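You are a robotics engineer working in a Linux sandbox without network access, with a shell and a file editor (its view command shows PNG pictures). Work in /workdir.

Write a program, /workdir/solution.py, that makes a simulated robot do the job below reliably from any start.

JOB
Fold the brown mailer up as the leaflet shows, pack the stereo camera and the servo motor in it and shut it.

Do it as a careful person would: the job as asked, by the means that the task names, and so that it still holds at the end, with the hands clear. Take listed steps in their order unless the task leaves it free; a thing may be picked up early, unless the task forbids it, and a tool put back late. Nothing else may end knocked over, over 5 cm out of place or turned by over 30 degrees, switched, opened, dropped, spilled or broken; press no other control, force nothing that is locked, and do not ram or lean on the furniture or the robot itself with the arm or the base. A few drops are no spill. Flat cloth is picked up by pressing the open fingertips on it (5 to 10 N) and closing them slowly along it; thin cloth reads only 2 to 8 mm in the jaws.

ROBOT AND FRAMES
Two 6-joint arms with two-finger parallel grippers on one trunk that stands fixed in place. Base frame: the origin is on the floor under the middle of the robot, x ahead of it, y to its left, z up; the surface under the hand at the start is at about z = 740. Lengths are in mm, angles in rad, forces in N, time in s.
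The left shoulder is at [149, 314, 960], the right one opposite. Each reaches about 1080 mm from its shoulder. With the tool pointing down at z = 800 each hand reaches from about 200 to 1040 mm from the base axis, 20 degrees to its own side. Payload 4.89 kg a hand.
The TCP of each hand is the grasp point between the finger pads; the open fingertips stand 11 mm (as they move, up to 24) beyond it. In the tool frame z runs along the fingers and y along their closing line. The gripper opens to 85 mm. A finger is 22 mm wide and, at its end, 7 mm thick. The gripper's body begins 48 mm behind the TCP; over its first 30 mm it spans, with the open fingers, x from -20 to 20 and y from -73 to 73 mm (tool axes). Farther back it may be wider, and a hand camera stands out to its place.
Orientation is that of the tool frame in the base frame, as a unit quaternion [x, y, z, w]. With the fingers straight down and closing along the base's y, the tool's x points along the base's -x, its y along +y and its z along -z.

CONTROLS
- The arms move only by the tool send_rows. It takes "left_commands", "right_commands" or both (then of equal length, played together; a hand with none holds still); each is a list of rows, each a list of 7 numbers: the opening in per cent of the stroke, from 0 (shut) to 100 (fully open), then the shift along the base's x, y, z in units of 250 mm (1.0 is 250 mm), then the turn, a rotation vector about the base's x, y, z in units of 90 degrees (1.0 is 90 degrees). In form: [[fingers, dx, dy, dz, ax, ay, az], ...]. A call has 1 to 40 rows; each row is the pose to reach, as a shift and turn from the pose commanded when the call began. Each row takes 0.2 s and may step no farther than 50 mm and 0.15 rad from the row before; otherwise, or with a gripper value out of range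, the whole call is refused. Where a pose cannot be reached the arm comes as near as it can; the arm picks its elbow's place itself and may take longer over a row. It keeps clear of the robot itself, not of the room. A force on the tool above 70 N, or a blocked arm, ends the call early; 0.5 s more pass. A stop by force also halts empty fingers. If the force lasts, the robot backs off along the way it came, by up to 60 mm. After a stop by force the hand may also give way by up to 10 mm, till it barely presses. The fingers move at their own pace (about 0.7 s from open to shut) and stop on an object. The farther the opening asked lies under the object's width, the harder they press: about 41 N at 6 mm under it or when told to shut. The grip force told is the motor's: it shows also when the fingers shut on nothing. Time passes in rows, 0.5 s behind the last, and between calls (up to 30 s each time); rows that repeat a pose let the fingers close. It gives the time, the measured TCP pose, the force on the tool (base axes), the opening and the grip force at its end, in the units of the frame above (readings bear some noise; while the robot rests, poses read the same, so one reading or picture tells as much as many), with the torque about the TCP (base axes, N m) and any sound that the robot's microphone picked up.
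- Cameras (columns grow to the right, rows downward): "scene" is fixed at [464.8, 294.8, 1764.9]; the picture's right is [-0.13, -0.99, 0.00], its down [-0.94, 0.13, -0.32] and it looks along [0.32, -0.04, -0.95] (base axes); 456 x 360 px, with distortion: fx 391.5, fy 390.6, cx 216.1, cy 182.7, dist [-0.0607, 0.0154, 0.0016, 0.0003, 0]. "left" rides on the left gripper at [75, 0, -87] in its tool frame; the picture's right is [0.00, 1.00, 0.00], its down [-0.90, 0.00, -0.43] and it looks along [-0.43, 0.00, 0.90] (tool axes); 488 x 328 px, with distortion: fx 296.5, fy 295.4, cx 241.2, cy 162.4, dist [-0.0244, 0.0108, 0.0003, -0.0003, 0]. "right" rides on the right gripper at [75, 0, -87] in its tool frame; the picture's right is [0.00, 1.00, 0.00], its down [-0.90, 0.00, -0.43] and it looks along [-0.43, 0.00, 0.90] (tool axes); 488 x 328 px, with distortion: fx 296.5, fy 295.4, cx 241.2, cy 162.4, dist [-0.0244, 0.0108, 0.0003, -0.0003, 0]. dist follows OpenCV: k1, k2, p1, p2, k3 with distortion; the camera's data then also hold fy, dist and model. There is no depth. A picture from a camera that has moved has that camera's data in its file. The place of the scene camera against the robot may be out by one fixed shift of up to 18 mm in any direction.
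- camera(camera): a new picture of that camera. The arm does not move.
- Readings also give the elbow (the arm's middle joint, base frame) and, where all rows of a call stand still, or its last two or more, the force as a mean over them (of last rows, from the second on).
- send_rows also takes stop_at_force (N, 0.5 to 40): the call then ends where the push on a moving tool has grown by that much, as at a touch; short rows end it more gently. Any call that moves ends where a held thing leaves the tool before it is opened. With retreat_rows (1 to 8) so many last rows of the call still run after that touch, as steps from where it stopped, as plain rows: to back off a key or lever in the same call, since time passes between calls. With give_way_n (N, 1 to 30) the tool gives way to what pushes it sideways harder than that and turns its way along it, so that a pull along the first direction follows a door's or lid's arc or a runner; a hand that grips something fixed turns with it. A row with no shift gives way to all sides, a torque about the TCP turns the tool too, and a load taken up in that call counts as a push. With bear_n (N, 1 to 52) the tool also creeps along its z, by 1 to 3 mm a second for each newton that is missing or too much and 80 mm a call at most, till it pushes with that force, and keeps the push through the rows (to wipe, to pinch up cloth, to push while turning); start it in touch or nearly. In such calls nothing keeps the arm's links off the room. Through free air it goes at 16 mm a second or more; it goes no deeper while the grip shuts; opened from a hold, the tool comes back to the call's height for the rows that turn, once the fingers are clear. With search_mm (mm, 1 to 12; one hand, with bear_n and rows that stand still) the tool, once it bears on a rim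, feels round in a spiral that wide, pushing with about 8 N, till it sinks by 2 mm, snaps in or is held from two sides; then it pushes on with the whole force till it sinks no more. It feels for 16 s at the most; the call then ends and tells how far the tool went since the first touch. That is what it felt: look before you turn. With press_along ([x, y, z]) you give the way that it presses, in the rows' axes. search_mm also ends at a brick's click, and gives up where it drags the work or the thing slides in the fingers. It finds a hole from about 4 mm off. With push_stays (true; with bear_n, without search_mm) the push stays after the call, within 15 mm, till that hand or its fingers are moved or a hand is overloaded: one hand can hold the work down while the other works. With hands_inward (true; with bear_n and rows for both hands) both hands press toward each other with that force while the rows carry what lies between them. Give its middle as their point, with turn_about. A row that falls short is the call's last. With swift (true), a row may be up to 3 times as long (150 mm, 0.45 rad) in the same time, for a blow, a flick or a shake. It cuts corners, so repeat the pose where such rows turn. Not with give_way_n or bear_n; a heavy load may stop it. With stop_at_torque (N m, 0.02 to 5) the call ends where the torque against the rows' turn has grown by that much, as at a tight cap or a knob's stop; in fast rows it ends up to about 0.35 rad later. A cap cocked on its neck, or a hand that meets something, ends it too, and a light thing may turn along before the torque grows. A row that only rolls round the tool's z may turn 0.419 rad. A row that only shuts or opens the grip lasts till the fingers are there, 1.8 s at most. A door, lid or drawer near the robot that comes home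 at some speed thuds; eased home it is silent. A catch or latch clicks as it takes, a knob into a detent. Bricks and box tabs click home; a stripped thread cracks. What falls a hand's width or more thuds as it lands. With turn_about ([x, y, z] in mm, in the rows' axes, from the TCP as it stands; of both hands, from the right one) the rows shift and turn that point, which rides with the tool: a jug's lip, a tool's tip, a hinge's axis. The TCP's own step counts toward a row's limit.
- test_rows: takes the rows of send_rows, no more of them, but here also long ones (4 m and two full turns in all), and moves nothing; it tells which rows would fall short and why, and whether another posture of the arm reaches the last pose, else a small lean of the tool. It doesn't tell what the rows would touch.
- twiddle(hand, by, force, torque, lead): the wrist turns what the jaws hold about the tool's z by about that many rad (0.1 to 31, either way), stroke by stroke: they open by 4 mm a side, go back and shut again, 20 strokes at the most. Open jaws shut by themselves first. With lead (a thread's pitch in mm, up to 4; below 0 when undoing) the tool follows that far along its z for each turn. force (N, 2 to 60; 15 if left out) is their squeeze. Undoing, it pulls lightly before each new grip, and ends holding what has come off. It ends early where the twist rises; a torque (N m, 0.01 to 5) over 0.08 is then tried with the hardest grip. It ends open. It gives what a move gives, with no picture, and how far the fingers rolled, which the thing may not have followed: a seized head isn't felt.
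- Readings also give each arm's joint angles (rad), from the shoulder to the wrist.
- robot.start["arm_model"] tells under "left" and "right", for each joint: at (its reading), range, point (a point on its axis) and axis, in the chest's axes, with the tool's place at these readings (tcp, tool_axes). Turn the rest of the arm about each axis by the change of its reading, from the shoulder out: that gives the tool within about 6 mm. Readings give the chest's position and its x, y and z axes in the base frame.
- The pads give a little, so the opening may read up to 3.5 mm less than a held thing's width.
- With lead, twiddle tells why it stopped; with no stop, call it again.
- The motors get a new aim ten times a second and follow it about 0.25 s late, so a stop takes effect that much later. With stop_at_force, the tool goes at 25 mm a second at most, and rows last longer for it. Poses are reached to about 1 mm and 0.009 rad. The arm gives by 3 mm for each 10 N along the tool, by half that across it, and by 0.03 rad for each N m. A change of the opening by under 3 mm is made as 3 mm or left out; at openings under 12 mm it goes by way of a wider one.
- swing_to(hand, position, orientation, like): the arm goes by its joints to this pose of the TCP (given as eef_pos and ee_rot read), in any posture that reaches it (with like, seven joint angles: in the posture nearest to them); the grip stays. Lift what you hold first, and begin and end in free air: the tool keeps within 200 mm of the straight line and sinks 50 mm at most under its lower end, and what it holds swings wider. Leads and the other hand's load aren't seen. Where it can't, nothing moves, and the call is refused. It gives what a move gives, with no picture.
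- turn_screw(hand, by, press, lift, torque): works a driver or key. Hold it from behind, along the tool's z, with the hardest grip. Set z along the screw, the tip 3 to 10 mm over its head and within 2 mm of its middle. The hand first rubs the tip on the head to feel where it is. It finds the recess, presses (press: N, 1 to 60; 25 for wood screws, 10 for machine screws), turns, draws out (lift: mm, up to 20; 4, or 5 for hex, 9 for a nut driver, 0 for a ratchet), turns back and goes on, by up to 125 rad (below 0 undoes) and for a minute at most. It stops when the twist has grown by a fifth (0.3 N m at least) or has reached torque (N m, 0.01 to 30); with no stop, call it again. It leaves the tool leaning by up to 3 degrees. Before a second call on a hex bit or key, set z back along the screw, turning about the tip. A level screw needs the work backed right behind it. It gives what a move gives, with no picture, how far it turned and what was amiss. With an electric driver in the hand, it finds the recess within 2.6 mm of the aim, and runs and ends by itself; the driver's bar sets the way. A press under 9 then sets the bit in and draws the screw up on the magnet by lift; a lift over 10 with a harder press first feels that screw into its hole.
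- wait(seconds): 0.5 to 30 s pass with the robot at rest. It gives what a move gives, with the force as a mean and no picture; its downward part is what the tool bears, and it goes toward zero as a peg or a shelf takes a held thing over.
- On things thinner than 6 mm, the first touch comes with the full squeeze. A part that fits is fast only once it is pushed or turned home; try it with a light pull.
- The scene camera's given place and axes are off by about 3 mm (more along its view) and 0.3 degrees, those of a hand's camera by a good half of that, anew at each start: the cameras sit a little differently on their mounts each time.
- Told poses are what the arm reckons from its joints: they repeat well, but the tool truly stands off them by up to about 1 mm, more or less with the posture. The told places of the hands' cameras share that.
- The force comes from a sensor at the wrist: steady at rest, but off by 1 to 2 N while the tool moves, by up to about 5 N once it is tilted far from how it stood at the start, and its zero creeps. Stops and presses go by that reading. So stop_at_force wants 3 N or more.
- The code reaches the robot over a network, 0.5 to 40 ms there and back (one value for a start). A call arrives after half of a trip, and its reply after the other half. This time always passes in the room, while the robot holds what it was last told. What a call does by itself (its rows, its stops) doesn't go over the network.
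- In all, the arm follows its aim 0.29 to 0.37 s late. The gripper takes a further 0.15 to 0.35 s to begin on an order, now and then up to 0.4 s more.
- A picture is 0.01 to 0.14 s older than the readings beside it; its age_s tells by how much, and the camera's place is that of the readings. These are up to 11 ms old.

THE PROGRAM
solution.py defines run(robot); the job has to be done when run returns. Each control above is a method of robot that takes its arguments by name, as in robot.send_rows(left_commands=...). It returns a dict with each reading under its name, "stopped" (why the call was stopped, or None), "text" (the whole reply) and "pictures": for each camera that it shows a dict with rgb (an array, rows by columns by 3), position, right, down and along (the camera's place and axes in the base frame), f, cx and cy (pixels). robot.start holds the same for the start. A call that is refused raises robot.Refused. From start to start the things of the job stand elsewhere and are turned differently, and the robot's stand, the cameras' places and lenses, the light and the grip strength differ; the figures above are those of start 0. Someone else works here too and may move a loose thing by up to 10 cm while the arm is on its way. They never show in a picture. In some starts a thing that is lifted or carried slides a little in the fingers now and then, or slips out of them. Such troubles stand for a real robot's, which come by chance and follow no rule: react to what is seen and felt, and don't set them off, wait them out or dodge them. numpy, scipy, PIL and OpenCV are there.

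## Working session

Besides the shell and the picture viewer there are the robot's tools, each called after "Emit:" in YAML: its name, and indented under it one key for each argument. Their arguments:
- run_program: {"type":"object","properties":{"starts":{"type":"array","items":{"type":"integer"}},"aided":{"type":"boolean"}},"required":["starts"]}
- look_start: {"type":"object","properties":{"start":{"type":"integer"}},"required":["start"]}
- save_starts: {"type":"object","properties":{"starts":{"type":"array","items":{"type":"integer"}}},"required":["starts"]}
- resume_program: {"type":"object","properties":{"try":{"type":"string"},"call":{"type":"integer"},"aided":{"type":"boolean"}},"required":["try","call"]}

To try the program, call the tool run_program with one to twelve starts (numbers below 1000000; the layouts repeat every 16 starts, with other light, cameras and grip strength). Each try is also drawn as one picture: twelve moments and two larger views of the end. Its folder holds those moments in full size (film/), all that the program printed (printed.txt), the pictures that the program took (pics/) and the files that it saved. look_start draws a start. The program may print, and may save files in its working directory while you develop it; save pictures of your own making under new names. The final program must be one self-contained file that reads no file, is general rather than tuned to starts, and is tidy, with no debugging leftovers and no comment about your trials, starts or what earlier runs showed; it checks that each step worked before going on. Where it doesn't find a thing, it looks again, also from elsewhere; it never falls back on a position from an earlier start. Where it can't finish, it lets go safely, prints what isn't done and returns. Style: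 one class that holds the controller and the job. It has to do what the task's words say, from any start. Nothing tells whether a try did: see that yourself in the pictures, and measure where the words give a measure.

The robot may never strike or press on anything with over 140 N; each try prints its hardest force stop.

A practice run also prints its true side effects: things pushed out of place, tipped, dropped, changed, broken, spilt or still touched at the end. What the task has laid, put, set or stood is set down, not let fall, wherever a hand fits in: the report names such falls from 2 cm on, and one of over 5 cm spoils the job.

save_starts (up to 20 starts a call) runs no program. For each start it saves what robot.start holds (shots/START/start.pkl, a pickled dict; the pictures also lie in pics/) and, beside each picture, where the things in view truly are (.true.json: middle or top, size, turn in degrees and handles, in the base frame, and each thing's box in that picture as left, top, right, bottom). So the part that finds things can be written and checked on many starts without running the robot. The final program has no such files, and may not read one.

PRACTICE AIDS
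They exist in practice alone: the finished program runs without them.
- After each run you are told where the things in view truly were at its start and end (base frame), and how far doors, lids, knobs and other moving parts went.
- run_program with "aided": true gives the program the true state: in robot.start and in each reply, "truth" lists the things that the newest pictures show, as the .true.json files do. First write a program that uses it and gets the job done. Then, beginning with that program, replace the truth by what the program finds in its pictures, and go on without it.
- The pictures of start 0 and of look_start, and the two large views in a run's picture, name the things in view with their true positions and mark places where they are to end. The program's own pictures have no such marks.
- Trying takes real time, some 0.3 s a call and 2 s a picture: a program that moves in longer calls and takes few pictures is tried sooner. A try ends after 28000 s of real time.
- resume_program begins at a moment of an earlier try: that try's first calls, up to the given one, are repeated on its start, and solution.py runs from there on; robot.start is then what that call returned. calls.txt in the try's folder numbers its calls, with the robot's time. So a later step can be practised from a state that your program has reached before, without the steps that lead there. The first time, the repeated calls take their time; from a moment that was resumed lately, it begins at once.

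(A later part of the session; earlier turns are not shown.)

```bash
cd /workdir && cat src/c_see.py src/d_bring.py
```

```text
    # ------------------------------------------------------------------ seeing

    def panel(self, name, folds=None):
        """Where the points of a panel of the flat blank stand, with the creases as they are or at `folds`."""
        if name is None:
            return self.box
        parent, point, axis = CREASES[name]
        return self.panel(parent, folds) @ spin(axis, {**self.folds, **(folds or {})}[name], point)

    def picture(self, camera):
        return self.prepared(camera, self.robot.camera(camera=camera)["pictures"][camera])

    def prepared(self, camera, shot):
        """A picture with the camera's pose, and with its colours given as multiples of the table's.  A camera's
        colour cast is taken from its first picture, in which the table is the large pale thing."""
        pose = shift(shot["position"])
        pose[:3, :3] = np.column_stack([shot["right"], shot["down"], shot["along"]])
        rgb = np.asarray(shot["rgb"], np.float32) + 2
        soft = cv2.blur(rgb, (5, 5)).reshape(-1, 3)
        if camera not in self.casts:
            pale = soft[soft.sum(1) >= np.percentile(soft.sum(1), 70)]
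            self.casts[camera] = np.median(pale / pale.mean(1, keepdims=True), axis=0)
        warmth, light = hues(soft / self.casts[camera])
        bare = np.abs(warmth) < 0.06
        exposure = max(np.percentile(light[bare], 80) if bare.mean() > 0.03 else 0, 0.9 * np.percentile(light, 80))
        return {**shot, "camera": camera, "pose": pose, "rgb": (rgb / self.casts[camera] / exposure).astype(np.float32)}

    def pixels(self, shot, points):
        local = apply(np.linalg.inv(shot["pose"] @ nudge(self.mounts[shot["camera"]])), points)
        x, y = (local[..., k] / np.maximum(local[..., 2], 10) for k in (0, 1))
        k1, k2, p1, p2, k3 = shot.get("dist", np.zeros(5))
        r2 = np.minimum(x * x + y * y, 1.5)
        radial = 1 + k1 * r2 + k2 * r2 ** 2 + k3 * r2 ** 3
        return np.stack([shot["cx"] + shot["f"] * (x * radial + 2 * p1 * x * y + p2 * (r2 + 2 * x * x)),
                         shot["cy"] + shot.get("fy", shot["f"]) * (y * radial + p1 * (r2 + 2 * y * y) + 2 * p2 * x * y)], -1)

    def sample(self, shot, pixels):
        """The colours at these pixels; black outside the picture."""
        return cv2.remap(shot["rgb"], np.clip(pixels, -9, 9999).astype(np.float32), None, cv2.INTER_LINEAR)

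    def plan_view(self, shot, corner, cells, cell, height=0.0):
        """The picture as seen from straight above: rows run along y and columns along x, from `corner`."""
        x, y = np.meshgrid(corner[0] + cell * np.arange(cells[0]), corner[1] + cell * np.arange(cells[1]))
        return self.sample(shot, self.pixels(shot, np.stack([x, y, np.full(x.shape, self.table + height)], -1)))

    def silhouette(self, shape, place):
        """A mask of the mailer; `place` turns points of the base frame into pixels of the mask."""
        mask = np.zeros(shape, np.uint8)
        for name, corners in OUTLINES.items():
            faces = place(apply(self.panel(name), np.vstack([corners + HALF_CARD * W, corners - HALF_CARD * W])))
            cv2.fillConvexPoly(mask, cv2.convexHull(np.round(np.clip(faces, -3000, 3000) * 8).astype(np.int32)), 1, shift=3)
        return mask

    def spot_mailer(self, shot):
        """Searches the whole scene picture for the mailer's silhouette and takes that as its rough pose."""
        warmth, light = hues(self.plan_view(shot, MAP_CORNER, MAP_CELLS, MAP_CELL))
        card = np.where(light > 0.2, np.clip((warmth - 0.2) / 0.12, -1, 1), 0).astype(np.float32)
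        eye, start, half, best = shot["pose"][:3, 3], self.box, 290 // MAP_CELL, (-np.inf,)

        def on_table(points):
            flat = eye[:2] + (points[:, :2] - eye[:2]) * (self.table - eye[2]) / (points[:, 2:] - eye[2])
            return (flat - start[:2, 3]) / MAP_CELL + half

        for yaw in range(0, 360, 3):
            self.box = shift(start[:3, 3]) @ spin(W, yaw)
            mask = self.silhouette((2 * half + 1,) * 2, on_table)
            pattern = (mask - 0.7 * (cv2.dilate(mask, np.ones((9, 9), np.uint8)) - mask)).astype(np.float32)
            score = cv2.filter2D(card, -1, pattern / np.abs(pattern).sum(), borderType=cv2.BORDER_CONSTANT)
            _, top, _, cell = cv2.minMaxLoc(score)
            best = max(best, (top, yaw, cell))
        top, yaw, cell = best
        self.box = shift(*(MAP_CORNER + MAP_CELL * np.array(cell)), self.table + HALF_CARD) @ spin(W, yaw) if top > 0.4 else start
        return top

    def find_edges(self, shot, reach):
        """Follows the silhouette that the mailer should have and looks up to `reach` mm to both sides of it for
        the step from card to table.  Gives the marks found on each panel, their pixels and the edges' normals."""
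        mask = self.silhouette(shot["rgb"].shape[:2], lambda points: self.pixels(shot, points))
        found, tried = {}, 0
        for name, (points, outward) in MARKS.items():
            pose = self.panel(name)
            at, ahead, above, outside = (self.pixels(shot, apply(pose, points + step)) for step in (0, np.cross(W, outward), W, outward))
            normal = (ahead - at)[:, ::-1] * (1, -1)
            normal /= np.linalg.norm(normal, axis=1, keepdims=True) + 1e-9
            normal *= np.where(((outside - at) * normal).sum(1) < 0, -1, 1)[:, None]
            marks = points + HALF_CARD * np.sign(((above - at) * normal).sum(1))[:, None] * W
            at = self.pixels(shot, apply(pose, marks))
            scale = shot["f"] / np.linalg.norm(apply(pose, marks) - shot["pose"][:3, 3], axis=1)
            probe = np.round(at + 3 * normal).astype(int)
            keep = ((at > 5) & (at < np.array(mask.shape[::-1]) - 6)).all(1)
            keep[keep] = mask[probe[keep, 1], probe[keep, 0]] == 0
            if not keep.any():
                continue
            marks, at, normal = marks[keep], at[keep], normal[keep]
            span = max(2, reach * np.median(scale[keep]))
            offsets = np.arange(-int(2 * span) - 7, int(2 * span) + 8) / 2
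            lines = at[:, None] + offsets[:, None] * normal[:, None]
            colours = np.mean([self.sample(shot, lines + k * normal[:, None, ::-1] * (1, -1)) for k in (-1, 0, 1)], axis=0)
            warmth, light = hues(colours)
            clear = colours[..., 2] - 0.7 * colours[..., 0]
            rise = clear[:, 9:-5] - clear[:, 5:-9]
            valid = (warmth[:, :-14] > 0.2) & (warmth[:, 14:] < 0.12) & (light[:, :-14] > 0.08) & (light[:, 14:] > 0.4)
            peak = np.argmax(np.where(valid, rise, -1), axis=1)
            rows = np.flatnonzero(valid[np.arange(len(peak)), peak])
            tried += (light[:, len(offsets) // 2] > 0.25).sum()
            near = clear[rows[:, None], peak[rows, None] + 7 + np.arange(-5, 6)]
            share = np.clip((near - near[:, :1]) / np.maximum(near[:, -1:] - near[:, :1], 0.03), -0.2, 1.2)
            offset = offsets[peak[rows] + 7] + 2.75 - share.sum(1) / 2
            if len(rows):
                found[name] = marks[rows], at[rows] + offset[:, None] * normal[rows], normal[rows]
        return found, tried

    def fit_mailer(self, shots, play=4.0, calibrate=()):
        """Fits the mailer's pose and folds to its edges in the pictures, and the mounts of the cameras named in
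        `calibrate`.  `play` is how far the mailer may be off.  Gives the share and number of edges that fit."""
        box, folds, mounts = self.box, dict(self.folds), dict(self.mounts)
        spread = np.r_[play, play, play / 2, [1.3 if folds[name] in (0, 90) else 9 for name in CREASES],
                       np.ravel([[12] * 3 + [0.35] * 3 if camera == "scene" else [1.8] * 3 + [0.2] * 3 for camera in calibrate])]
        state = np.zeros(len(spread))

        def adopt(values):
            self.box = box @ nudge(np.r_[values[:2], 0, 0, 0, values[2]])
            self.folds = {name: folds[name] + change for name, change in zip(CREASES, values[3:])}
            for camera, change in zip(calibrate, values[3 + len(CREASES):].reshape(-1, 6)):
                self.mounts[camera] = mounts[camera] + change

        def misses(values):
            adopt(values)
            return np.concatenate([[]] + [((self.pixels(shot, apply(self.panel(name), marks)) - at) * normal).sum(1)
                                          for shot, (found, _) in zip(shots, edges) for name, (marks, at, normal) in found.items()])

        for reach in (3 * play + 4, 2 * play + 2, play + 2, 3, 2):
            adopt(state)
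            edges = [self.find_edges(shot, reach) for shot in shots]
            miss = misses(state)
            slope = np.column_stack([(misses(state + 0.05 * step) - miss) / 0.05 for step in np.eye(len(state))])
            step = np.zeros(len(state))
            for width in np.geomspace(reach, max(0.6, reach / 8), 12):
                weight = 1 / (1 + ((miss + slope @ step) / width) ** 2) ** 2 / max(1, width) ** 2
                information = slope.T @ (slope * weight[:, None]) + np.diag(spread ** -2.0)
                step = -np.linalg.solve(information, slope.T @ (weight * miss) + state / spread ** 2)
            state += step
        self.miss, self.edges = misses(state), edges
        good = (np.abs(self.miss) < 1.5).sum()
        doubt = np.sqrt(np.diag(np.linalg.inv(information)))
        self.seen = {name: self.folds[name] for name, error in zip(CREASES, doubt[3:]) if error < 4}
        self.doubt = doubt
        self.folds = folds
        return good / max(1, sum(tried for _, tried in edges)), good

    def find_item(self, shot, name, near=None):
        """The pose of the stereo camera (a blue bar) or the servo (black, with an orange label), or None.
        Unless it is sought `near` a place, it has to lie by itself on the table."""
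        corner, cells, cell = (MAP_CORNER, 3 * np.array(MAP_CELLS), MAP_CELL / 3) if near is None else (near[:2] - 160, (320, 320), 1)
        colours = self.plan_view(shot, corner, cells, cell, 18 if name == SERVO else 10)
        warmth, light = hues(colours)
        green = colours[..., 1] / (colours[..., 0] + 1e-3)
        mask = (warmth > 0.55) & (green > 0.44) & (green < 0.72) & (light > 0.25) if name == SERVO else (warmth < -0.55) & (light > 0.06)

        def shades(pose, points):
            return hues(self.sample(shot, self.pixels(shot, apply(pose, points))))

        best = (0.9, None)
        for blob in blobs(cv2.morphologyEx(mask.astype(np.uint8), cv2.MORPH_CLOSE, disc(3 / cell))):
            middle, sides, angle = cv2.minAreaRect(blob)
            misfit = np.abs(np.log((np.sort(sides)[::-1] + 1) * cell / ((33, 21) if name == SERVO else (92, 38)))).max()
            if misfit > 0.6:
                continue
            pose = shift(*(corner + cell * np.array(middle)), self.table) @ spin(W, angle + 90 * (sides[0] < sides[1]))
            if name == SERVO:
                dark = (shades(pose, [[(u, s * v, 9) for u in range(-14, 15, 2) for v in range(13, 27)] for s in (1, -1)])[1] < 0.45).mean(1)
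                pose = pose @ spin(W, 180 * np.argmax(dark)) @ shift(8.5 * V)
                misfit += max(0, 0.5 - dark.max())
            if near is None:
                half = ITEM_OUTLINES[name][0] + 25
                warmth, light = shades(pose, [[(half[0] * cos(turn), half[1] * sin(turn), 0) for turn in range(0, 360, 10)]])
                misfit += 1.2 * np.mean((light < 0.5) | (warmth < -0.1) | (warmth > 0.4))
            best = (misfit, pose) if misfit < best[0] else best
        return best[1]

    def map_table(self, shots):
        """Maps how far each place is from the table's edge, from other things on it and from tall things."""
        ours = self.silhouette(MAP_CELLS[::-1], lambda points: (points[:, :2] - MAP_CORNER) / MAP_CELL)
        for name, pose in self.items.items():
            cv2.fillConvexPoly(ours, np.round((apply(pose, ITEM_OUTLINES[name])[:, :2] - MAP_CORNER) / MAP_CELL).astype(np.int32), 1)
        ours, bare, lit = cv2.dilate(ours, disc(4)), np.zeros_like(ours), np.zeros_like(ours)
        for shot in shots:
            warmth, light = hues(cv2.GaussianBlur(self.plan_view(shot, MAP_CORNER, MAP_CELLS, MAP_CELL), (0, 0), 0.6))
            plain = (np.abs(warmth) < 0.085) & (cv2.morphologyEx(light, cv2.MORPH_GRADIENT, disc(1)) < 0.085)
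            for mask, least in ((bare, 0.33), (lit, 0.57)):
                mask |= cv2.morphologyEx((plain & (light > least)).astype(np.uint8) | ours, cv2.MORPH_OPEN, disc(6))
        lit &= cv2.drawContours(np.zeros_like(lit), [max(blobs(lit), key=cv2.contourArea)], 0, 1, -1) & (1 - ours)
        top = cv2.dilate(cv2.fillConvexPoly(np.zeros_like(lit), cv2.convexHull(cv2.findNonZero(lit)), 1), disc(1))
        things = cv2.morphologyEx(cv2.erode(top, disc(3)) & (1 - cv2.dilate(bare, disc(1))), cv2.MORPH_OPEN, disc(2))
        tall = cv2.drawContours(np.zeros_like(bare), [blob for blob in blobs(things) if cv2.contourArea(blob) * MAP_CELL ** 2 > 25000], -1, 1, -1)
        self.maps = {name: MAP_CELL * (cv2.distanceTransform(free, cv2.DIST_L2, 5) - cv2.distanceTransform(1 - free, cv2.DIST_L2, 5)).clip(-200, 200)
                     for name, free in (("edge", top), ("things", 1 - things), ("tall", 1 - tall))}

    def room(self, kind, points):
        cells = np.clip(np.round((np.asarray(points)[..., :2] - MAP_CORNER) / MAP_CELL), 0, np.array(MAP_CELLS) - 1).astype(int)
        return self.maps[kind][cells[..., 1], cells[..., 0]]

    def look_down(self, hand, target, azimuth, height=400):
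        """A picture of a place on the table from above, with the camera on the side `azimuth` of it."""
        side = level(azimuth)
        self.fly(hand, frame(np.r_[target[:2], self.table + height - 98] + (0.36 * height - 75) * side, -W, side), OPEN)
        return self.picture(hand)

    def view_mailer(self, hand, turn=0):
        """A picture of the mailer from above, from the shoulder's side of it or `turn` degrees round from there."""
        middle = apply(self.box, 45 * V)
        home = np.array(self.arms[hand]["point"][0]) + self.now["chest position"] - middle
        return self.look_down(hand, middle, np.degrees(np.arctan2(home[1], home[0])) + turn * SIDE[hand])

    def sight(self, shot, play=3.0):
        """Corrects the mailer's pose by a picture.  Tells whether the picture shows it about where it should be."""
        box = self.box
        share, count = self.fit_mailer([shot], play)
        if share < 0.5 or count < 22:
            self.box, self.seen = box, {}
        return bool(self.seen)

    def find_mailer(self, hand):
        """Measures the mailer's pose from above; where it isn't there, the scene camera looks for it first."""
        for turn in (-30, 30, -30):
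            shot = self.view_mailer(hand, turn)
            if self.sight(shot, 7):
                return shot
            self.park(hand)
            scene = self.picture("scene")
            self.spot_mailer(scene)
            self.sight(scene, 5)
        raise RuntimeError("the mailer isn't to be found")

    def calibrate(self, hand, play):
        """Looks at the blank from two sides, which tells its pose and how the hand's camera sits on its mount."""
        shots = [self.view_mailer(hand, turn) for turn in (55, -55)]
        self.mounts[hand] = np.zeros(6)
        share, count = self.fit_mailer(shots, play, [hand])
        if share > 0.6 and count > 150 and np.abs(self.mounts[hand][:3]).max() < 7:
            return True
        self.mounts[hand] = np.zeros(6)
        return False

    def survey(self):
        """Finds the blank and the two items, sets the scene camera right by the hand's, and maps the table."""
        for _ in range(4):
            self.park(*HANDS)
            scene = self.picture("scene")
            near = self.look_down("left", (420, 0), 110)
            if self.spot_mailer(scene) < 0.4:
                continue
            self.fit_mailer([scene], 5)
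            rough = self.box
            if self.calibrate("left", 10) and np.linalg.norm((self.box - rough)[:3, 3]) < 32:
                break
        else:
            raise RuntimeError("the blank isn't to be found")
        self.mounts["scene"][:3] += (self.box - rough)[:3, 3] @ scene["pose"][:3, :3]
        self.fit_mailer([scene], 1, ["scene"])
        self.note_items(near, scene)
        self.map_table([scene, near])

    def note_items(self, *shots):
        for name in ITEM_OUTLINES:
            for shot in shots:
                pose = self.find_item(shot, name)
                if pose is not None:
                    self.items[name] = pose

    # ------------------------------------------------------------------ bringing the blank near

    def work_spot(self):
        """A place in front of the robot where the blank lies squarely on the table, with room for both hands."""
        fingers = [(s * u, v, 0) for s in (-1, 1) for u, v in ((228, 0), (150, 77), (42, -132))]

        def cost(spot):
            rim = apply(spot, RIM)
            return (np.maximum(0, 12 - self.room("edge", apply(spot, fingers))).sum()
                    + 2 * max(0, 40 - self.room("edge", apply(spot, SERVO_PLACE)))
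                    + max(0, -self.room("edge", rim).min()) / 2 + 2 * max(0, 40 - self.room("things", rim).min())
                    + np.linalg.norm(spot[:2, 3] - (420, 0)) / 15)

        return min((placed(x, y, self.table + HALF_CARD, -90) for x in range(400, 640, 5) for y in range(-80, 101, 5)), key=cost)

    def plan_slide(self, goal, turn):
        """The poses by which the blank slides to `goal` while it turns by `turn`, and what speaks against them."""
        start, parts = self.box, np.linspace(0, 1, 31)
        bulges = np.stack([np.sin(k * np.pi * parts) / k for k in (1, 2, 3)], 1)
        first, last = np.r_[start[:2, 3], heading(start)], np.r_[goal[:2, 3], heading(start) + turn]
        straight = first + parts[:, None] * (last - first)
        items = [apply(pose, ITEM_OUTLINES[name] * (0.7, 0, 0))[:2, :2] for name, pose in self.items.items()]

        def clearance(points):
            room = self.room("things", points)
            for name, ends in zip(self.items, items):
                room = np.minimum(room, np.linalg.norm(points[..., None, :] - ends, axis=-1).min(-1) - ITEM_OUTLINES[name][0, 1])
            return room

        def costs(weights):
            paths = straight + bulges @ weights
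            turned = np.exp(1j * np.radians(paths[..., 2:])) * np.r_[RIM[:, 0] + 1j * RIM[:, 1], 45j] + paths[..., :1] + 1j * paths[..., 1:2]
            points = np.stack([turned.real, turned.imag], -1)
            edge = self.room("edge", points)
            return ((np.maximum(0, 28 - clearance(points).min(-1)) ** 2).sum(1) / 40 + np.maximum(0, 80 - edge[..., -1]).sum(1)
                    + np.maximum(0, -edge).mean(-1).sum(1) / 4 + np.linalg.norm(np.diff(paths, axis=1) * (1, 1, 3), axis=-1).sum(1) / 15)

        random, mean, spread = np.random.default_rng(0), np.zeros((3, 3)), np.tile([70.0, 70, 25], (3, 1))
        for _ in range(9):
            trials = mean + spread * random.standard_normal((60, 3, 3))
            best = trials[np.argsort(costs(trials))[:10]]
            mean, spread = best.mean(0), 0.3 * spread + 0.7 * best.std(0)
        return [placed(x, y, start[2, 3], yaw) for x, y, yaw in straight + bulges @ mean], costs(mean[None])[0]

    def choose_handle(self, hand, spot):
        """The flap by which the blank is slid, the camera's sides for starting and for holding it, and the way,
        which ends early where the wrist has to take a new grip."""
        turn = wrapped(heading(spot) - heading(self.box))
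        slides = [self.plan_slide(spot, angle) for angle in (turn, turn - 360 * np.sign(turn)) if abs(angle) < 250]
        choices = []
        for name in ("left inner", "right inner", "left wing", "right wing"):
            crease, out, length = flap(name)

            def holding(fold, reach, side):
                up = cos(fold) * out + sin(fold) * W
                return frame(crease + reach * up, -up, side * V)

            fingers = apply(self.box, [crease + (length + ahead) * out for ahead in (10, 35)])
            cost = 3 * np.maximum(0, 25 - self.room("things", fingers)).sum()
            for pose in self.items.values():
                cost += 3 * np.maximum(0, 62 - np.linalg.norm((fingers - pose[:3, 3])[:, :2], axis=1)).sum()
            starts = {side: 0 for side in (-1, 1)}
            if self.folds[name] < STARTED:
                cost += 30 + 50 * ("wing" in name) + 10 * max(0, 12 - self.room("edge", apply(self.box, crease - 5 * out)))
                starts = {side: self.hazard(hand, self.box @ frame(crease + 28 * out, -W, side * V))
                          + self.hazard(hand, self.box @ holding(141, 25, side)) for side in starts}
            for side in (-1, 1):
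                scoop = sum(self.hazard(hand, self.box @ holding(43, reach, side)) for reach in (length - 25, length + 45))
                start, start_side = min((hazard + 10 * (other != side), other) for other, hazard in starts.items())
                for way, slide in slides if np.isfinite(scoop + start) else ():
                    total, roll = cost + start + scoop + slide, self.joints_for(hand, self.box @ holding(43, length, side))[5]
                    for k in range(0, len(way), 2):
                        pose = way[k] @ holding(75, length - 11, side)
                        hazard, joints = self.hazard(hand, pose), self.joints_for(hand, pose)
                        if np.isinf(hazard) or abs(joints[5] - roll) > np.pi:
                            break
                        total, roll = total + hazard / 2, joints[5]
                        if k >= 8:
                            rest = 0 if k == len(way) - 1 else 190 - 4 * k
                            choices.append((total + rest + 4 * abs(roll), name, start_side * V, side * V, way[:k + 1]))
        if not choices:
            raise RuntimeError("no flap of the blank is within reach")
        return min(choices, key=lambda choice: choice[0])

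    def slide_blank(self, hand, name, grasp, way):
        """The flap's spring sends the blank a little away from the hand as it lets go; the way allows for that."""
        self.bend(hand, name, grasp, {name: 75})
        handle, kick = np.linalg.inv(self.box) @ self.panel(name) @ grasp, 8 * flap(name)[1]
        self.move({hand: [(pose @ shift(part * kick) @ handle, 0) for pose, part in zip(way, np.linspace(0, 1, len(way)))]},
                  step=16, turn=3.5, carrying=True)
        reached = self.tips(hand) @ np.linalg.inv(handle)
        self.box = placed(*reached[:2, 3], self.table + HALF_CARD, heading(reached))
        if self.hazard(hand, self.panel(name, {name: 58}) @ grasp) < 10:
            self.bend(hand, name, grasp, {name: 58})
        self.grip(hand, 30)
        self.move({hand: [(shift(70 * W) @ self.tips(hand), 30)]})
        self.box, self.folds[name] = self.box @ shift(-kick), 36

    def bring_blank(self):
        """Takes the blank by a flap and slides it to the work spot."""
        hand = "left"
        for attempt in range(8):
            off = np.linalg.inv(self.spot) @ self.box
            if np.linalg.norm(off[:2, 3]) < 12 + 3 * attempt and abs(heading(off)) < 6:
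                return
            _, name, start_side, side, way = self.choose_handle(hand, self.spot)
            if self.folds[name] >= STARTED or self.tip_up(hand, name, start_side):
                grasp = self.scoop(hand, name, side)
                if grasp is not None:
                    self.slide_blank(hand, name, grasp, way)
            self.find_mailer(hand)
            self.folds[name] = self.seen.get(name, 0.0) if self.folds[name] else 0.0
        raise RuntimeError("the blank doesn't come along")
```

```bash
cd /workdir && cat src/f_pack.py src/g_shut.py
```

```text
    # ------------------------------------------------------------------ the items

    def seek(self, hand, name):
        """Looks for an item that isn't where it was: with the scene camera, then from above all round."""
        self.park(hand)
        pose = self.find_item(self.picture("scene"), name)
        last = self.items.get(name, self.spot)[:2, 3]
        for x, y in (np.clip(last, (330, -150), (850, 450)), (430, 0), (800, 100), (850, 400)):
            if pose is None:
                pose = self.find_item(self.look_down(hand, (x, y), 180), name)
        if pose is None:
            raise RuntimeError(f"the {name} isn't to be found")
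        self.items[name] = pose

    def item_grasp(self, hand, name):
        """The fingertips' pose and opening for taking an item.  Where it is far away the hand leans, and the jaws
        may come at a slant, for they turn the item as they shut."""
        pose, best = self.items[name], (np.inf,)
        middle = apply(pose, (-5, -2, 0) if name == SERVO else (0, 0, 0))
        for cost, lean, twist in sorted((lean + 1.2 * abs(twist), lean, twist) for lean in (0, 14, 22, 30, 37, 44, 51)
                                        for twist in (0, -14, 14, -28, 28, -42, 42)):
            for end, camera in ((0, 1), (180, 1), (0, -1), (180, -1))[:4 if 0 < lean < 40 else 2] if cost < best[0] else ():
                ahead = level(heading(pose) + end + twist)
                grasp = frame(middle + sin(lean) * (7 * ahead + 11 * W) + 3.5 * W, sin(lean) * ahead - cos(lean) * W, camera * ahead)
                hazard = self.hazard(hand, grasp)
                if np.isfinite(hazard):
                    hazard += self.hazard(hand, grasp @ shift(-100 * W)) + 2 * abs(self.joints_for(hand, grasp @ shift(-18 * W))[5])
                    best = min(best, (cost + hazard, end, camera, grasp, OPEN if twist else 66), key=lambda choice: choice[0])
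        if np.isinf(best[0]):
            raise RuntimeError(f"the {name} is out of reach")
        return best[3:]

    def holds_item(self, hand):
        return self.now[hand + "_finger_gap"] > self.gap[hand] + 3

    def pick(self, hand, name):
        """Takes an item and lifts it just clear of the table.  Gives the pose in which it was taken."""
        for _ in range(6):
            if name not in self.items:
                self.seek(hand, name)
            expected, (grasp, gap) = self.items[name], self.item_grasp(hand, name)
            self.fly(hand, grasp @ shift(-100 * W), gap)
            pose = self.find_item(self.picture(hand), name, expected[:3, 3])
            if pose is None:
                self.seek(hand, name)
                continue
            if name == CAMERA and abs(wrapped(heading(pose) - heading(expected))) > 90:
                pose = pose @ spin(W, 180)
            self.items[name], change = pose, np.linalg.inv(expected) @ pose
            if np.linalg.norm(change[:2, 3]) > 15 or abs(heading(change)) > 15:
                continue
            grasp = pose @ np.linalg.inv(expected) @ grasp
            self.move({hand: [(grasp @ shift(-65 * W), gap)]})
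            if not self.move({hand: [(grasp, gap)]}, step=5, stop_at_force=14):
                self.move({hand: [(grasp, part) for part in np.arange(gap, 12, -6)] + [(grasp, 12)] * 4})
                self.move({hand: [(shift(12 * W) @ grasp, 12)]}, step=6)
                if self.holds_item(hand):
                    return grasp
            self.let_go(hand, gap, 60)
        raise RuntimeError(f"the {name} can't be picked up")

    def carry(self, hand, way):
        return not self.move({hand: way}, step=16, turn=6, carrying=True) and self.holds_item(hand)

    def set_down(self, hand, pose, ease=10):
        """Lowers what the hand holds until it stands and eases the jaws.  False if it stands too high for that."""
        self.move({hand: [(shift(-2 * W) @ pose, self.gap[hand])]}, step=5, stop_at_force=5)
        if self.tips(hand)[2, 3] > pose[2, 3] + 25:
            return False
        self.grip(hand, self.now[hand + "_finger_gap"] + ease)
        return True

    def shift_item(self, hand, name, grasp, place, azimuth=None):
        """Carries an item low over the table and sets it down at `place`, with the hand turned to `azimuth`."""
        turn = 0 if azimuth is None else azimuth - heading(grasp)
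        goal = shift(*place[:2], 0) @ spin(W, turn) @ shift(*-grasp[:2, 3], 0) @ grasp
        arrived = self.carry(hand, self.route(hand, shift(12 * W) @ goal, self.gap[hand])) and self.set_down(hand, goal)
        here = self.tips(hand)
        self.items[name] = placed(*here[:2, 3], self.table, heading(here))
        self.let_go(hand, 66, 70)
        return arrived

    def clear_work_spot(self):
        """The servo waits between the work spot and the robot, out of the blank's way."""
        self.spot = self.work_spot()
        place = apply(self.spot, SERVO_PLACE)
        for _ in range(4):
            if self.shift_item("left", SERVO, self.pick("left", SERVO), place, heading(self.spot) + 180):
                return
        raise RuntimeError("the servo keeps slipping")

    def staging_place(self, hand, name):
        """The nearest free place where the hand can take an item upright."""
        shoulder = np.array(self.arms[hand]["point"][0][:2])
        places = np.stack(np.meshgrid(np.arange(400, 950, 10), np.arange(-200, 700, 10)), -1).reshape(-1, 2)
        cost = (np.maximum(0, np.linalg.norm(places - shoulder, axis=1) - 820) + np.maximum(0, 310 - np.linalg.norm(places - self.box[:2, 3], axis=1))
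                + np.maximum(0, 85 - self.room("edge", places)) + np.maximum(0, 130 - self.room("things", places)))
        return places[np.argmin(4 * cost + np.linalg.norm(places - self.items[name][:2, 3], axis=1))]

    def overhang(self, hand, shot):
        """How far the middle of the stereo camera is off the fingertips' toward the hand's camera."""
        reach = np.arange(15, 90, 0.5)
        warmth, light = hues(self.sample(shot, self.pixels(shot, apply(self.tips(hand), [[(x, y, 2.5) for x in reach] for y in (-8, 0, 8)]))))
        blue = ((warmth < -0.45) & (light > 0.04)).sum(0) >= 2
        return reach[blue].max() - 45 if blue.any() else np.inf

    def berth(self, name):
        """The item's place in the mailer: the stereo camera lies across its left half, the servo where there is room."""
        if name == CAMERA:
            return -34, 4
        taken = apply(np.linalg.inv(self.box) @ self.items[CAMERA], [(x, 0, 0) for x in range(-35, 36, 10)])[:, :2]
        return max(((u, v) for u in (34, -34) for v in (4, 22, -14)), key=lambda place: min(52, np.linalg.norm(taken - place, axis=1).min()))

    def lay_in(self, hand, name):
        """Carries an item round the lid, over the wall and down into the mailer.  The hand leans inward there,
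        which lets the item lie farther out than the fingers' backs would allow."""
        s, (u, v) = SIDE[hand], self.berth(name)

        def over(u, v, w, lean=0):
            return self.box @ frame((u, v, w), (np.sign(u) * sin(lean), sin(6), -1), -V), self.gap[hand]

        here = apply(np.linalg.inv(self.box), self.tips(hand)[:3, 3])
        behind = [(s * 215, corner, 14) for corner in (170, 3) if corner < here[1]]
        entry = (s * 160, 3) if behind or here[1] > -110 else (s * 30, -135)
        if not self.carry(hand, self.route(hand, *over(*entry, 16), apply(self.box, behind) if behind else ())):
            return False
        if not self.carry(hand, [over(*entry, 72), over(0.8 * u, 3, 72, 10)]):
            return False
        shot = self.picture(hand)
        slid = self.overhang(hand, shot) if name == CAMERA else 0
        if (abs(slid) < 16 and self.sight(shot, 3) and self.carry(hand, [over(u, v + slid, 72, 10)])
                and self.set_down(hand, over(u, v + slid, 5, 10)[0], 7)):
            self.back_off(hand, 85)
            return True
        if self.holds_item(hand) and self.carry(hand, [over(0.8 * u, 3, 75), over(*entry, 75), over(*entry, 16)]):
            self.set_down(hand, over(*entry, 3)[0])
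        return False

    def lies_inside(self, name, shot):
        pose = self.find_item(shot, name, self.box[:3, 3])
        if pose is None or np.abs(apply(np.linalg.inv(self.box) @ pose, ITEM_OUTLINES[name])[:, :2] / (84, 57)).max() > 1:
            return False
        self.items[name] = pose
        return True

    def pack(self, hand, name):
        """An item that had to be taken with a leaning hand is first set down nearer and taken again upright."""
        self.park(OTHER[hand])
        for _ in range(6):
            if self.lies_inside(name, self.find_mailer(hand)):
                return
            grasp = self.pick(hand, name)
            for _ in range(4):
                if grasp[2, 2] > -cos(5):
                    self.shift_item(hand, name, grasp, self.staging_place(hand, name))
                    grasp = self.pick(hand, name)
            laid = self.lay_in(hand, name)
            self.items[name] = placed(*self.tips(hand)[:2, 3], self.table, heading(self.tips(hand)))
            if not laid:
                self.let_go(hand, 46, 70)
        raise RuntimeError(f"the {name} won't go in")


    # ------------------------------------------------------------------ shutting

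    def press_side(self, hand):
        """Holds the mailer down by the outer edge of a side wall's top, clear of the lid."""
        s = SIDE[hand]
        pose = frame((s * (89.5 + 5.5 * cos(20)), -20, 60.5 - 5.5 * sin(20)), (-s * sin(20), 0, -cos(20)), s * U)
        for _ in range(3):
            self.travel(hand, shift(40 * W) @ self.box @ pose, 0, self.detour(hand, -40))
            if self.sight(self.picture(hand), 2) or self.pushing:
                break
            self.find_mailer(hand)
        self.move({hand: [(shift(4 * W) @ self.box @ pose, 0)]}, step=15)
        self.move({hand: [(shift(-5 * W) @ self.box @ pose, 0)] * 2}, step=3)
        self.push_down(hand, 22)

    def fold_wing(self, hand):
        """Bends the wing forward from above, then squeezes it flat against the lid so that it stays square."""
        s, wing = SIDE[hand], hand + " wing"
        grasp = frame((s * 107, 182, 0), (-s * sin(15), -cos(15), 0), s * U)
        for self.folds[wing] in (self.folds[wing], 30, 55):
            self.pinch(hand, self.panel(wing) @ grasp, 0, via=self.detour(hand), standoff=55)
            self.bend(hand, wing, grasp, {wing: 112}, hold=3)
            self.bend(hand, wing, grasp, {wing: 58})
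            if self.release_card(hand, 20, 55):
                break
        else:
            raise RuntimeError(f"the {wing} won't fold")

        def clamp(u, gap, behind=2.0):
            return self.panel("lid") @ frame((s * u, 177, gap / 2 - HALF_CARD - behind), (-s * sin(60), -cos(60), 0), V), gap

        self.travel(hand, *clamp(135, 40, 7))
        for _ in range(3):
            self.move({hand: [clamp(100, 40, 7), clamp(70, 38, 4), clamp(50, 35)]}, step=6)
            self.move({hand: [clamp(48, gap, 0) for gap in (30, 26, 22, 18, 14)] + [clamp(48, 10, 0)] * 12})
            self.move({hand: [clamp(48, gap) for gap in (18, 26, 34)] + [clamp(70, 38, 4), clamp(135, 40, 7)]}, step=12)
            self.folds[wing] = 84
            self.sight(self.picture(hand), 2)
            if self.seen.get(wing, 90) > 80:
                self.folds[wing] = 93
                return
        raise RuntimeError(f"the {wing} doesn't stay folded")

    def fold_tuck_flap(self, hand):
        grasp = frame((25 * SIDE[hand], 248, 0), -V, SIDE[hand] * U)
        for self.folds["tuck"] in (self.folds["tuck"], 20, 40):
            self.pinch(hand, self.panel("tuck") @ grasp, 0, standoff=45, via=[apply(self.box, (140 * SIDE[hand], 54, 235))])
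            self.bend(hand, "tuck", grasp, {"tuck": 40, "lid": -22}, {"tuck": 88, "lid": -25}, hold=6)
            self.bend(hand, "tuck", grasp, {"tuck": 47, "lid": -5})
            if self.release_card(hand, 20, 45):
                return
        raise RuntimeError("the tuck flap won't fold")

    def on_card(self, name, v, lid, tuck=90):
        """A point on the outside of the lid or the tuck flap, in the mailer's frame."""
        return apply(np.linalg.inv(self.box) @ self.panel(name, {"lid": lid, "tuck": tuck}), (0, v, -HALF_CARD))

    def fingertips(self, hand, back, front):
        """The hand with the inner edges of its fingertips at these two points."""
        return self.box @ frame((back + front) / 2, np.cross(U, front - back), SIDE[hand] * U), np.linalg.norm(front - back)

    def shut_lid(self, hand):
        """The front finger folds the tuck flap into the jaws; both fingers carry it down behind the front wall;
        then the front finger lets go and the back one takes the lid the rest of the way."""
        def folding(tuck, gap):
            front = self.on_card("tuck", 259, 0, tuck)
            return self.fingertips(hand, front + gap * np.array([0, cos(30), -sin(30)]), front)

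        def carrying(lid, tuck, deep):
            return self.fingertips(hand, self.on_card("lid", 217.5 - deep, lid), self.on_card("tuck", 217.5 + deep, lid, tuck))

        def finishing(lid, lean, gap):
            back = self.on_card("lid", 192, lid)
            return self.fingertips(hand, back, back + gap * np.array([0, -cos(lean), -sin(lean)]))

        pose, gap = folding(25, 60)
        self.travel(hand, shift(30 * W) @ pose, gap, [self.tips(hand)[:3, 3] + 25 * W])
        self.move({hand: [(pose, gap)]}, step=12)
        self.move({hand: [folding(tuck, min(60, 60 - 0.45 * (tuck - 90))) for tuck in range(30, 121, 5)] + [carrying(0, 120, 41.5)] * 3})
        self.move({hand: [carrying(lid, 120, 41.5 - lid * 0.27) for lid in range(3, 52, 3)]})
        self.move({hand: [carrying(lid, tuck, 27) for lid, tuck in ((55, 120), (58, 119), (61, 117), (64, 114), (67, 110), (70, 106), (72, 103))]}, step=4)
        self.move({hand: [finishing(73, 25, 48), finishing(76, 12, 55), finishing(80, 0, 55), finishing(90, -8, 55)]}, step=4)
        self.folds.update(lid=90, tuck=90)

    def press_lid(self, hand):
        top = self.box @ frame(self.on_card("lid", 207, 90), -W, SIDE[hand] * U)
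        self.move({hand: [(shift(18 * W) @ self.tips(hand), self.gap[hand])] + [(shift(18 * W) @ top, 0)] * 4})
        self.move({hand: [(shift(-5 * W) @ top, 0)] * 15}, step=4)
        self.move({hand: [(shift(60 * W) @ top, 0)]}, step=10)
```

```bash
cd /workdir && ls runs | tail -20 && cat runs/047*/log.txt && cat runs/048*/log.txt && cat runs/037*/log.txt | tail -60
```

```text
034_start11
035_start11
036_start11
037_start11
038_start11
039_start11
041_start0
041_start22
042_start0
043_start0
044_start0
045_start0
046_start11
046_start13
046_start3
046_start4
046_start6
046_start8
047_start4
048_start4
== lock_right call 163 t 412
  T  b92 f92 lbe92 lfe90 li25 lo42 l-4 rfe87 ri33 | d [-0.1  2. ] -0 z742 tilt0  L[-0. -0. 14.] g13.3/0
  fit173 roll_side r 0.71/150 moved [ 0.6  0.5 -0.5] err [ 0.7 -1.4 -0.1] l0/-4 |
rolled 176 o90.4 t9.9 i140.8 tab 57.6 13.8 f92.4 b92.5 d [-0.7  1.4] 0 at [73.8 24.3 22.6] L[-0. -1. 15.] g13.3/0 R[-1. -2.  2.] g33.5/0
squeeze 178 o90.6 t44.9 i127.3 tab 74.9 4.9 f92.4 b92.5 d [-0.7  1.4] 0 at [81.2 24.1 20.5] L[-1. -1. 16.] g13.3/0 R[-0.  0.  6.] g14.4/11
== seat call 178 t 449
pinch 180 o90.5 t56.2 i123.1 tab 81.4 3.3 f92.4 b92.5 d [-0.7  1.4] 0 at [84.  24.3 19.1] L[-0. -1. 16.] g13.3/0 R[-5. -3.  6.] g9.2/37
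ease 182 o90.5 t55.1 i121.8 tab 79.0 3.5 f92.4 b92.5 d [-0.7  1.4] 0 at [87.9 24.1 16.9] L[-0. -1. 16.] g13.3/0 R[-2. -2. -0.] g21.2/1
w10 184 o90.6 t56.6 i122.5 tab 81.2 3.3 f92.4 b92.5 d [1.3 2.4] 0 at [91.3 24.5 18.3] L[-1. -1. 16.] g13.3/0 R[-6. -1. -1.] g21.6/3
w5 186 o90.5 t58.2 i121.3 tab 81.5 3.1 f92.4 b92.5 d [1.3 2.4] 0 at [91.1 24.6 14.3] L[ 1. -1. 14.] g13.3/0 R[-4. -1.  4.] g21.2/2
w1 188 o90.5 t59.2 i120.3 tab 81.4 3.0 f92.4 b92.5 d [1.3 2.4] 0 at [91.2 24.5 13.5] L[ 1. -1. 14.] g13.3/0 R[-6. -1. 14.] g21.2/2
w-3 190 o90.1 t67.5 i112.4 tab 81.4 2.2 f92.4 b92.5 d [1.3 2.4] 0 at [91.1 23.9 12. ] L[ 1. -1. 14.] g13.3/0 R[-5. -1. 21.] g21.2/1
w-7 192 o90.0 t68.4 i111.6 tab 81.5 2.1 f92.4 b92.5 d [1.3 2.4] 0 at [90.9 23.6 11.4] L[ 1. -1. 14.] g13.3/0 R[-3.  0. 31.] g21.2/1
w-10 194 o90.0 t69.3 i110.6 tab 81.3 2.0 f92.4 b92.5 d [1.3 2.4] 0 at [90.9 23.4 10.9] L[ 0. -1. 14.] g13.3/0 R[-2. -2. 37.] g21.2/1
w-13 196 o89.9 t70.1 i109.6 tab 81.1 1.9 f92.4 b92.5 d [1.3 2.4] 0 at [90.7 23.2 10.4] L[ 0. -0. 14.] g13.3/0 R[-2. -1. 46.] g21.2/1
u84 198 o89.9 t70.5 i109.3 tab 81.2 1.8 f92.4 b92.5 d [1.3 2.4] 0 at [91.  23.2 10.4] L[ 1. -1. 14.] g13.3/0 R[-8. -1. 43.] g21.2/2
u86 200 o89.9 t70.7 i109.3 tab 81.4 1.8 f92.4 b92.5 d [1.3 2.4] 0 at [91.4 23.1 10.5] L[ 0. -1. 14.] g13.3/0 R[-13.  -0.  43.] g21.2/1
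== end call 200 t 462
== lock_right call 163 t 412
  T  b92 f92 lbe91 lfe90 li25 lo42 l-4 rfe87 ri33 | d [-1.1  2. ] -0 z742 tilt0  L[-0. -1. 14.] g13.3/0
  fit173 roll_side r 0.74/154 moved [ 0.4  0.6 -0.4] err [ 1.5 -1.3 -0. ] f88/92 |
rolled 176 o90.4 t9.7 i140.9 tab 57.5 13.9 f92.5 b92.5 d [-0.5  2.3] 0 at [74.  23.9 22.8] L[ 1. -1. 14.] g13.3/0 R[-1. -0.  2.] g33.5/1
squeeze 178 o90.6 t44.5 i127.6 tab 74.9 4.9 f92.5 b92.5 d [-0.5  1.3] 0 at [81.1 24.  20.5] L[-0. -0. 15.] g13.3/0 R[0. 0. 5.] g14.4/13
== seat call 178 t 449
pinch 180 o90.5 t55.9 i123.4 tab 81.4 3.4 f92.5 b92.5 d [-0.5  1.3] 0 at [83.6 23.8 18.8] L[ 0. -0. 14.] g13.3/0 R[-4. -2.  3.] g9.2/41
lift 182 o90.5 t57.0 i122.4 tab 81.5 3.3 f92.5 b92.5 d [0.5 2.3] 0 at [84.4 24.1 19. ] L[-0. -0.  4.] g12.7/0 R[-2. -0.  2.] g9.2/41
ease 184 o90.4 t52.8 i122.0 tab 77.0 3.9 f92.5 b92.5 d [0.5 2.3] 0 at [87.4 24.1 17.7] L[-0.  0.  5.] g12.7/0 R[-1. -2. -1.] g21.2/1
w10 186 o90.5 t54.6 i122.9 tab 79.7 3.5 f92.5 b92.5 d [2.5 2.3] 0 at [91.7 24.4 18.7] L[ 1. -0.  5.] g13.3/0 R[-4. -2. -0.] g21.2/2
w3 188 o90.5 t56.7 i121.6 tab 80.4 3.3 f92.5 b92.5 d [2.5 2.3] 0 at [91.9 24.3 13.6] L[2. 0. 5.] g13.3/0 R[-3. -1.  7.] g21.2/1
w-3 190 o90.0 t68.4 i110.6 tab 80.5 2.1 f92.5 b92.5 d [2.5 2.3] 0 at [91.8 23.8 11.8] L[1. 1. 4.] g13.3/0 R[-2. -1. 19.] g20.8/0
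w-6 192 o89.9 t69.2 i109.6 tab 80.2 2.0 f92.5 b92.5 d [2.5 2.3] 0 at [91.6 23.7 11.3] L[1. 1. 4.] g13.3/0 R[-0. -3. 25.] g20.8/0
w-9 194 o89.9 t69.5 i109.3 tab 80.2 2.0 f92.5 b92.5 d [2.5 2.3] 0 at [91.7 23.  10.7] L[1. 1. 4.] g13.3/0 R[ 0. -1. 33.] g20.8/0
w-12 196 o89.8 t69.8 i108.9 tab 80.1 2.0 f92.5 b92.5 d [2.5 2.3] 0 at [91.5 22.6 10.2] L[1. 1. 4.] g13.3/0 R[ 1. -1. 41.] g20.8/0
w-15 198 o89.8 t70.1 i108.7 tab 80.2 1.9 f92.5 b92.5 d [2.5 2.3] 0 at [91.3 22.5 10. ] L[1. 1. 4.] g13.3/0 R[ 1. -1. 47.] g20.8/0
u84 200 o89.9 t69.5 i109.2 tab 80.1 2.0 f92.5 b92.5 d [2.5 2.3] 0 at [91.6 22.6 10.2] L[1. 1. 4.] g13.3/0 R[-6. -0. 42.] g21.2/1
u86 202 o89.9 t69.5 i109.2 tab 80.1 2.0 f92.5 b92.5 d [2.5 2.3] 0 at [92.  22.6 10.3] L[1. 1. 4.] g13.3/0 R[-13.  -1.  41.] g21.2/2
== end call 202 t 464
== roll call 155 t 361
  T  b91 f87 lbe84 lfe76 li32 lo21 l-3 rfe81 ri24 | d [0. 1.] 2 z741 tilt0  L[-1. -1. 15.] g12.9/0
   m157 [210.   -0.  105.5] R[1. 1. 0.] g0.0/21 L[ 0. -2. 14.] g12.9/0
      [None, 1.3, 24.1] [-0.  0.]
   m159 [65.9 -0.  83.1] R[1. 1. 2.] g19.9/0 L[ 2. -2. 14.] g12.9/0
      [90.4, 13.1, 49.9] [0. 1.]
   m161 [74.5 24.  21.8] R[-1.  1. 12.] g33.6/1 L[ 1. -1. 13.] g12.9/0
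      [89.9, 9.1, 138.3] [0. 1.]
== rlock call 162 t 376
   m163 [81.  24.  18.8] R[ 0. -0.  5.] g16.5/13 L[ 1. -1. 13.] g12.9/0
      [90.5, 40.0, 129.2] [0. 1.]
   m165 [92.5 24.   0.7] R[-6. -2. 29.] g21.6/1 L[ 2. -1. 13.] g12.9/0
      [89.9, 70.4, 109.1] [0. 1.]
   m167 [87.5 24.  17.8] R[-2.  0. -0.] g21.6/0 L[ 0. -2. 14.] g12.9/0
      [90.0, 59.6, 114.9] [0. 1.]
   m169 [94.  24.  -1.3] R[-5. -2. 35.] g21.6/2 L[ 3. -1. 12.] g12.9/0
      [89.9, 70.7, 109.3] [1. 1.]
   m171 [87.5 24.  17.8] R[-2. -1.  1.] g21.3/0 L[ 1. -1. 13.] g12.9/0
      [90.0, 60.6, 114.2] [1. 1.]
   [173] heard: click, click
   m173 [95.5 24.  -3.3] R[-8. -2. 33.] g22.1/2 L[ 4. -1. 12.] g12.9/0
      [89.6, 91.2, 89.2] [1. 1.]
   m175 [87.5 24.  17.8] R[-1.  0.  0.] g21.3/0 L[ 1. -1. 12.] g12.9/0
      [89.5, 90.3, 89.0] [1. 1.]
   m177 [85.  24.  12.8] R[ 3. -0.  4.] g9.5/26 L[ 1. -1. 12.] g12.9/0
      [90.0, 90.3, 90.3] [1. 1.]
== lroll call 178 t 403
   m179 [-88.2  -4.7 117.9] L[ 0. -0. -1.] g12.9/0 R[0. 1. 4.] g9.5/26
  T  b91 f88 lbe83 lfe75 rfe89 ri90 ro89 rt90 | d [0. 1.] 0 z742 tilt0  R[0. 1. 4.] g9.5/26
   m181 [-210.     0.   105.5] L[ 1. -3. -2.] g0.0/21 R[0. 0. 5.] g9.5/26
      [20.0, 1.3, 32.7] [0. 0.]
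   m183 [-65.9   0.   83.1] L[0. 0. 1.] g19.9/0 R[-0. -0.  6.] g9.5/26
      [84.3, 10.0, 63.7] [0. 0.]
   m185 [-74.5  24.   21.8] L[ 4. -3. 11.] g33.3/1 R[ 0. -0.  5.] g9.5/26
      [90.0, 9.3, 138.5] [0. 0.]
== llock call 186 t 419
   m187 [-81.   24.   18.8] L[-1. -4.  8.] g16.5/13 R[0. 2. 6.] g9.5/26
      [90.5, 40.7, 128.8] [0. 0.]
   m189 [-92.5  24.    0.7] L[ 7. -0. 30.] g21.3/0 R[-4. -0.  5.] g9.5/26
      [89.9, 69.4, 109.4] [-1.  0.]
   m191 [-87.5  24.   17.8] L[ 4. -1. -0.] g21.6/1 R[-2. -1.  5.] g9.5/26
      [89.9, 58.7, 114.9] [-1.  0.]
   [193] heard: click, click
   m193 [-94.   24.   -1.3] L[ 7. -1. 30.] g21.3/0 R[-4.  1.  5.] g9.5/26
      [89.6, 91.9, 88.6] [-1. -1.]
   m195 [-87.5  24.   17.8] L[ 3. -0. -0.] g21.3/0 R[-1.  0.  4.] g9.5/26
      [89.5, 90.7, 88.6] [-1. -1.]
   m197 [-85.   24.   12.8] L[2. 0. 7.] g9.5/26 R[ 1. -0.  5.] g9.5/26
      [89.9, 90.7, 89.8] [-0. -1.]
== clear call 198 t 438
   m199 [-85.   24.   12.8] L[ 3. -0. -0.] g24.4/0 R[-0.  1.  6.] g9.5/26
   m200 [-85.  -31.4  83.7] L[ 3.  0. -1.] g24.4/0 R[0. 0. 4.] g9.5/26
   m201 [85.  23.  12.8] R[-0.  1.  0.] g24.4/0 L[ 3. -0. -0.] g24.4/0
   m202 [ 85.  -32.4  83.7] R[-1.  0.  0.] g24.4/0 L[ 3. -0. -0.] g24.4/0
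   m203 [-205.     8.6  143.7] [205.    7.6 143.7] L[ 3. -1. -0.] g24.4/0 R[-0.  1.  0.] g24.4/0
  T clear lfe89 li89 lo89 lt89 rfe89 ri90 ro89 rt88 | d [-0. -1.] 0 z741 tilt0  L[ 3. -1. -0.] g24.4/0
== end call 204 t 447
```

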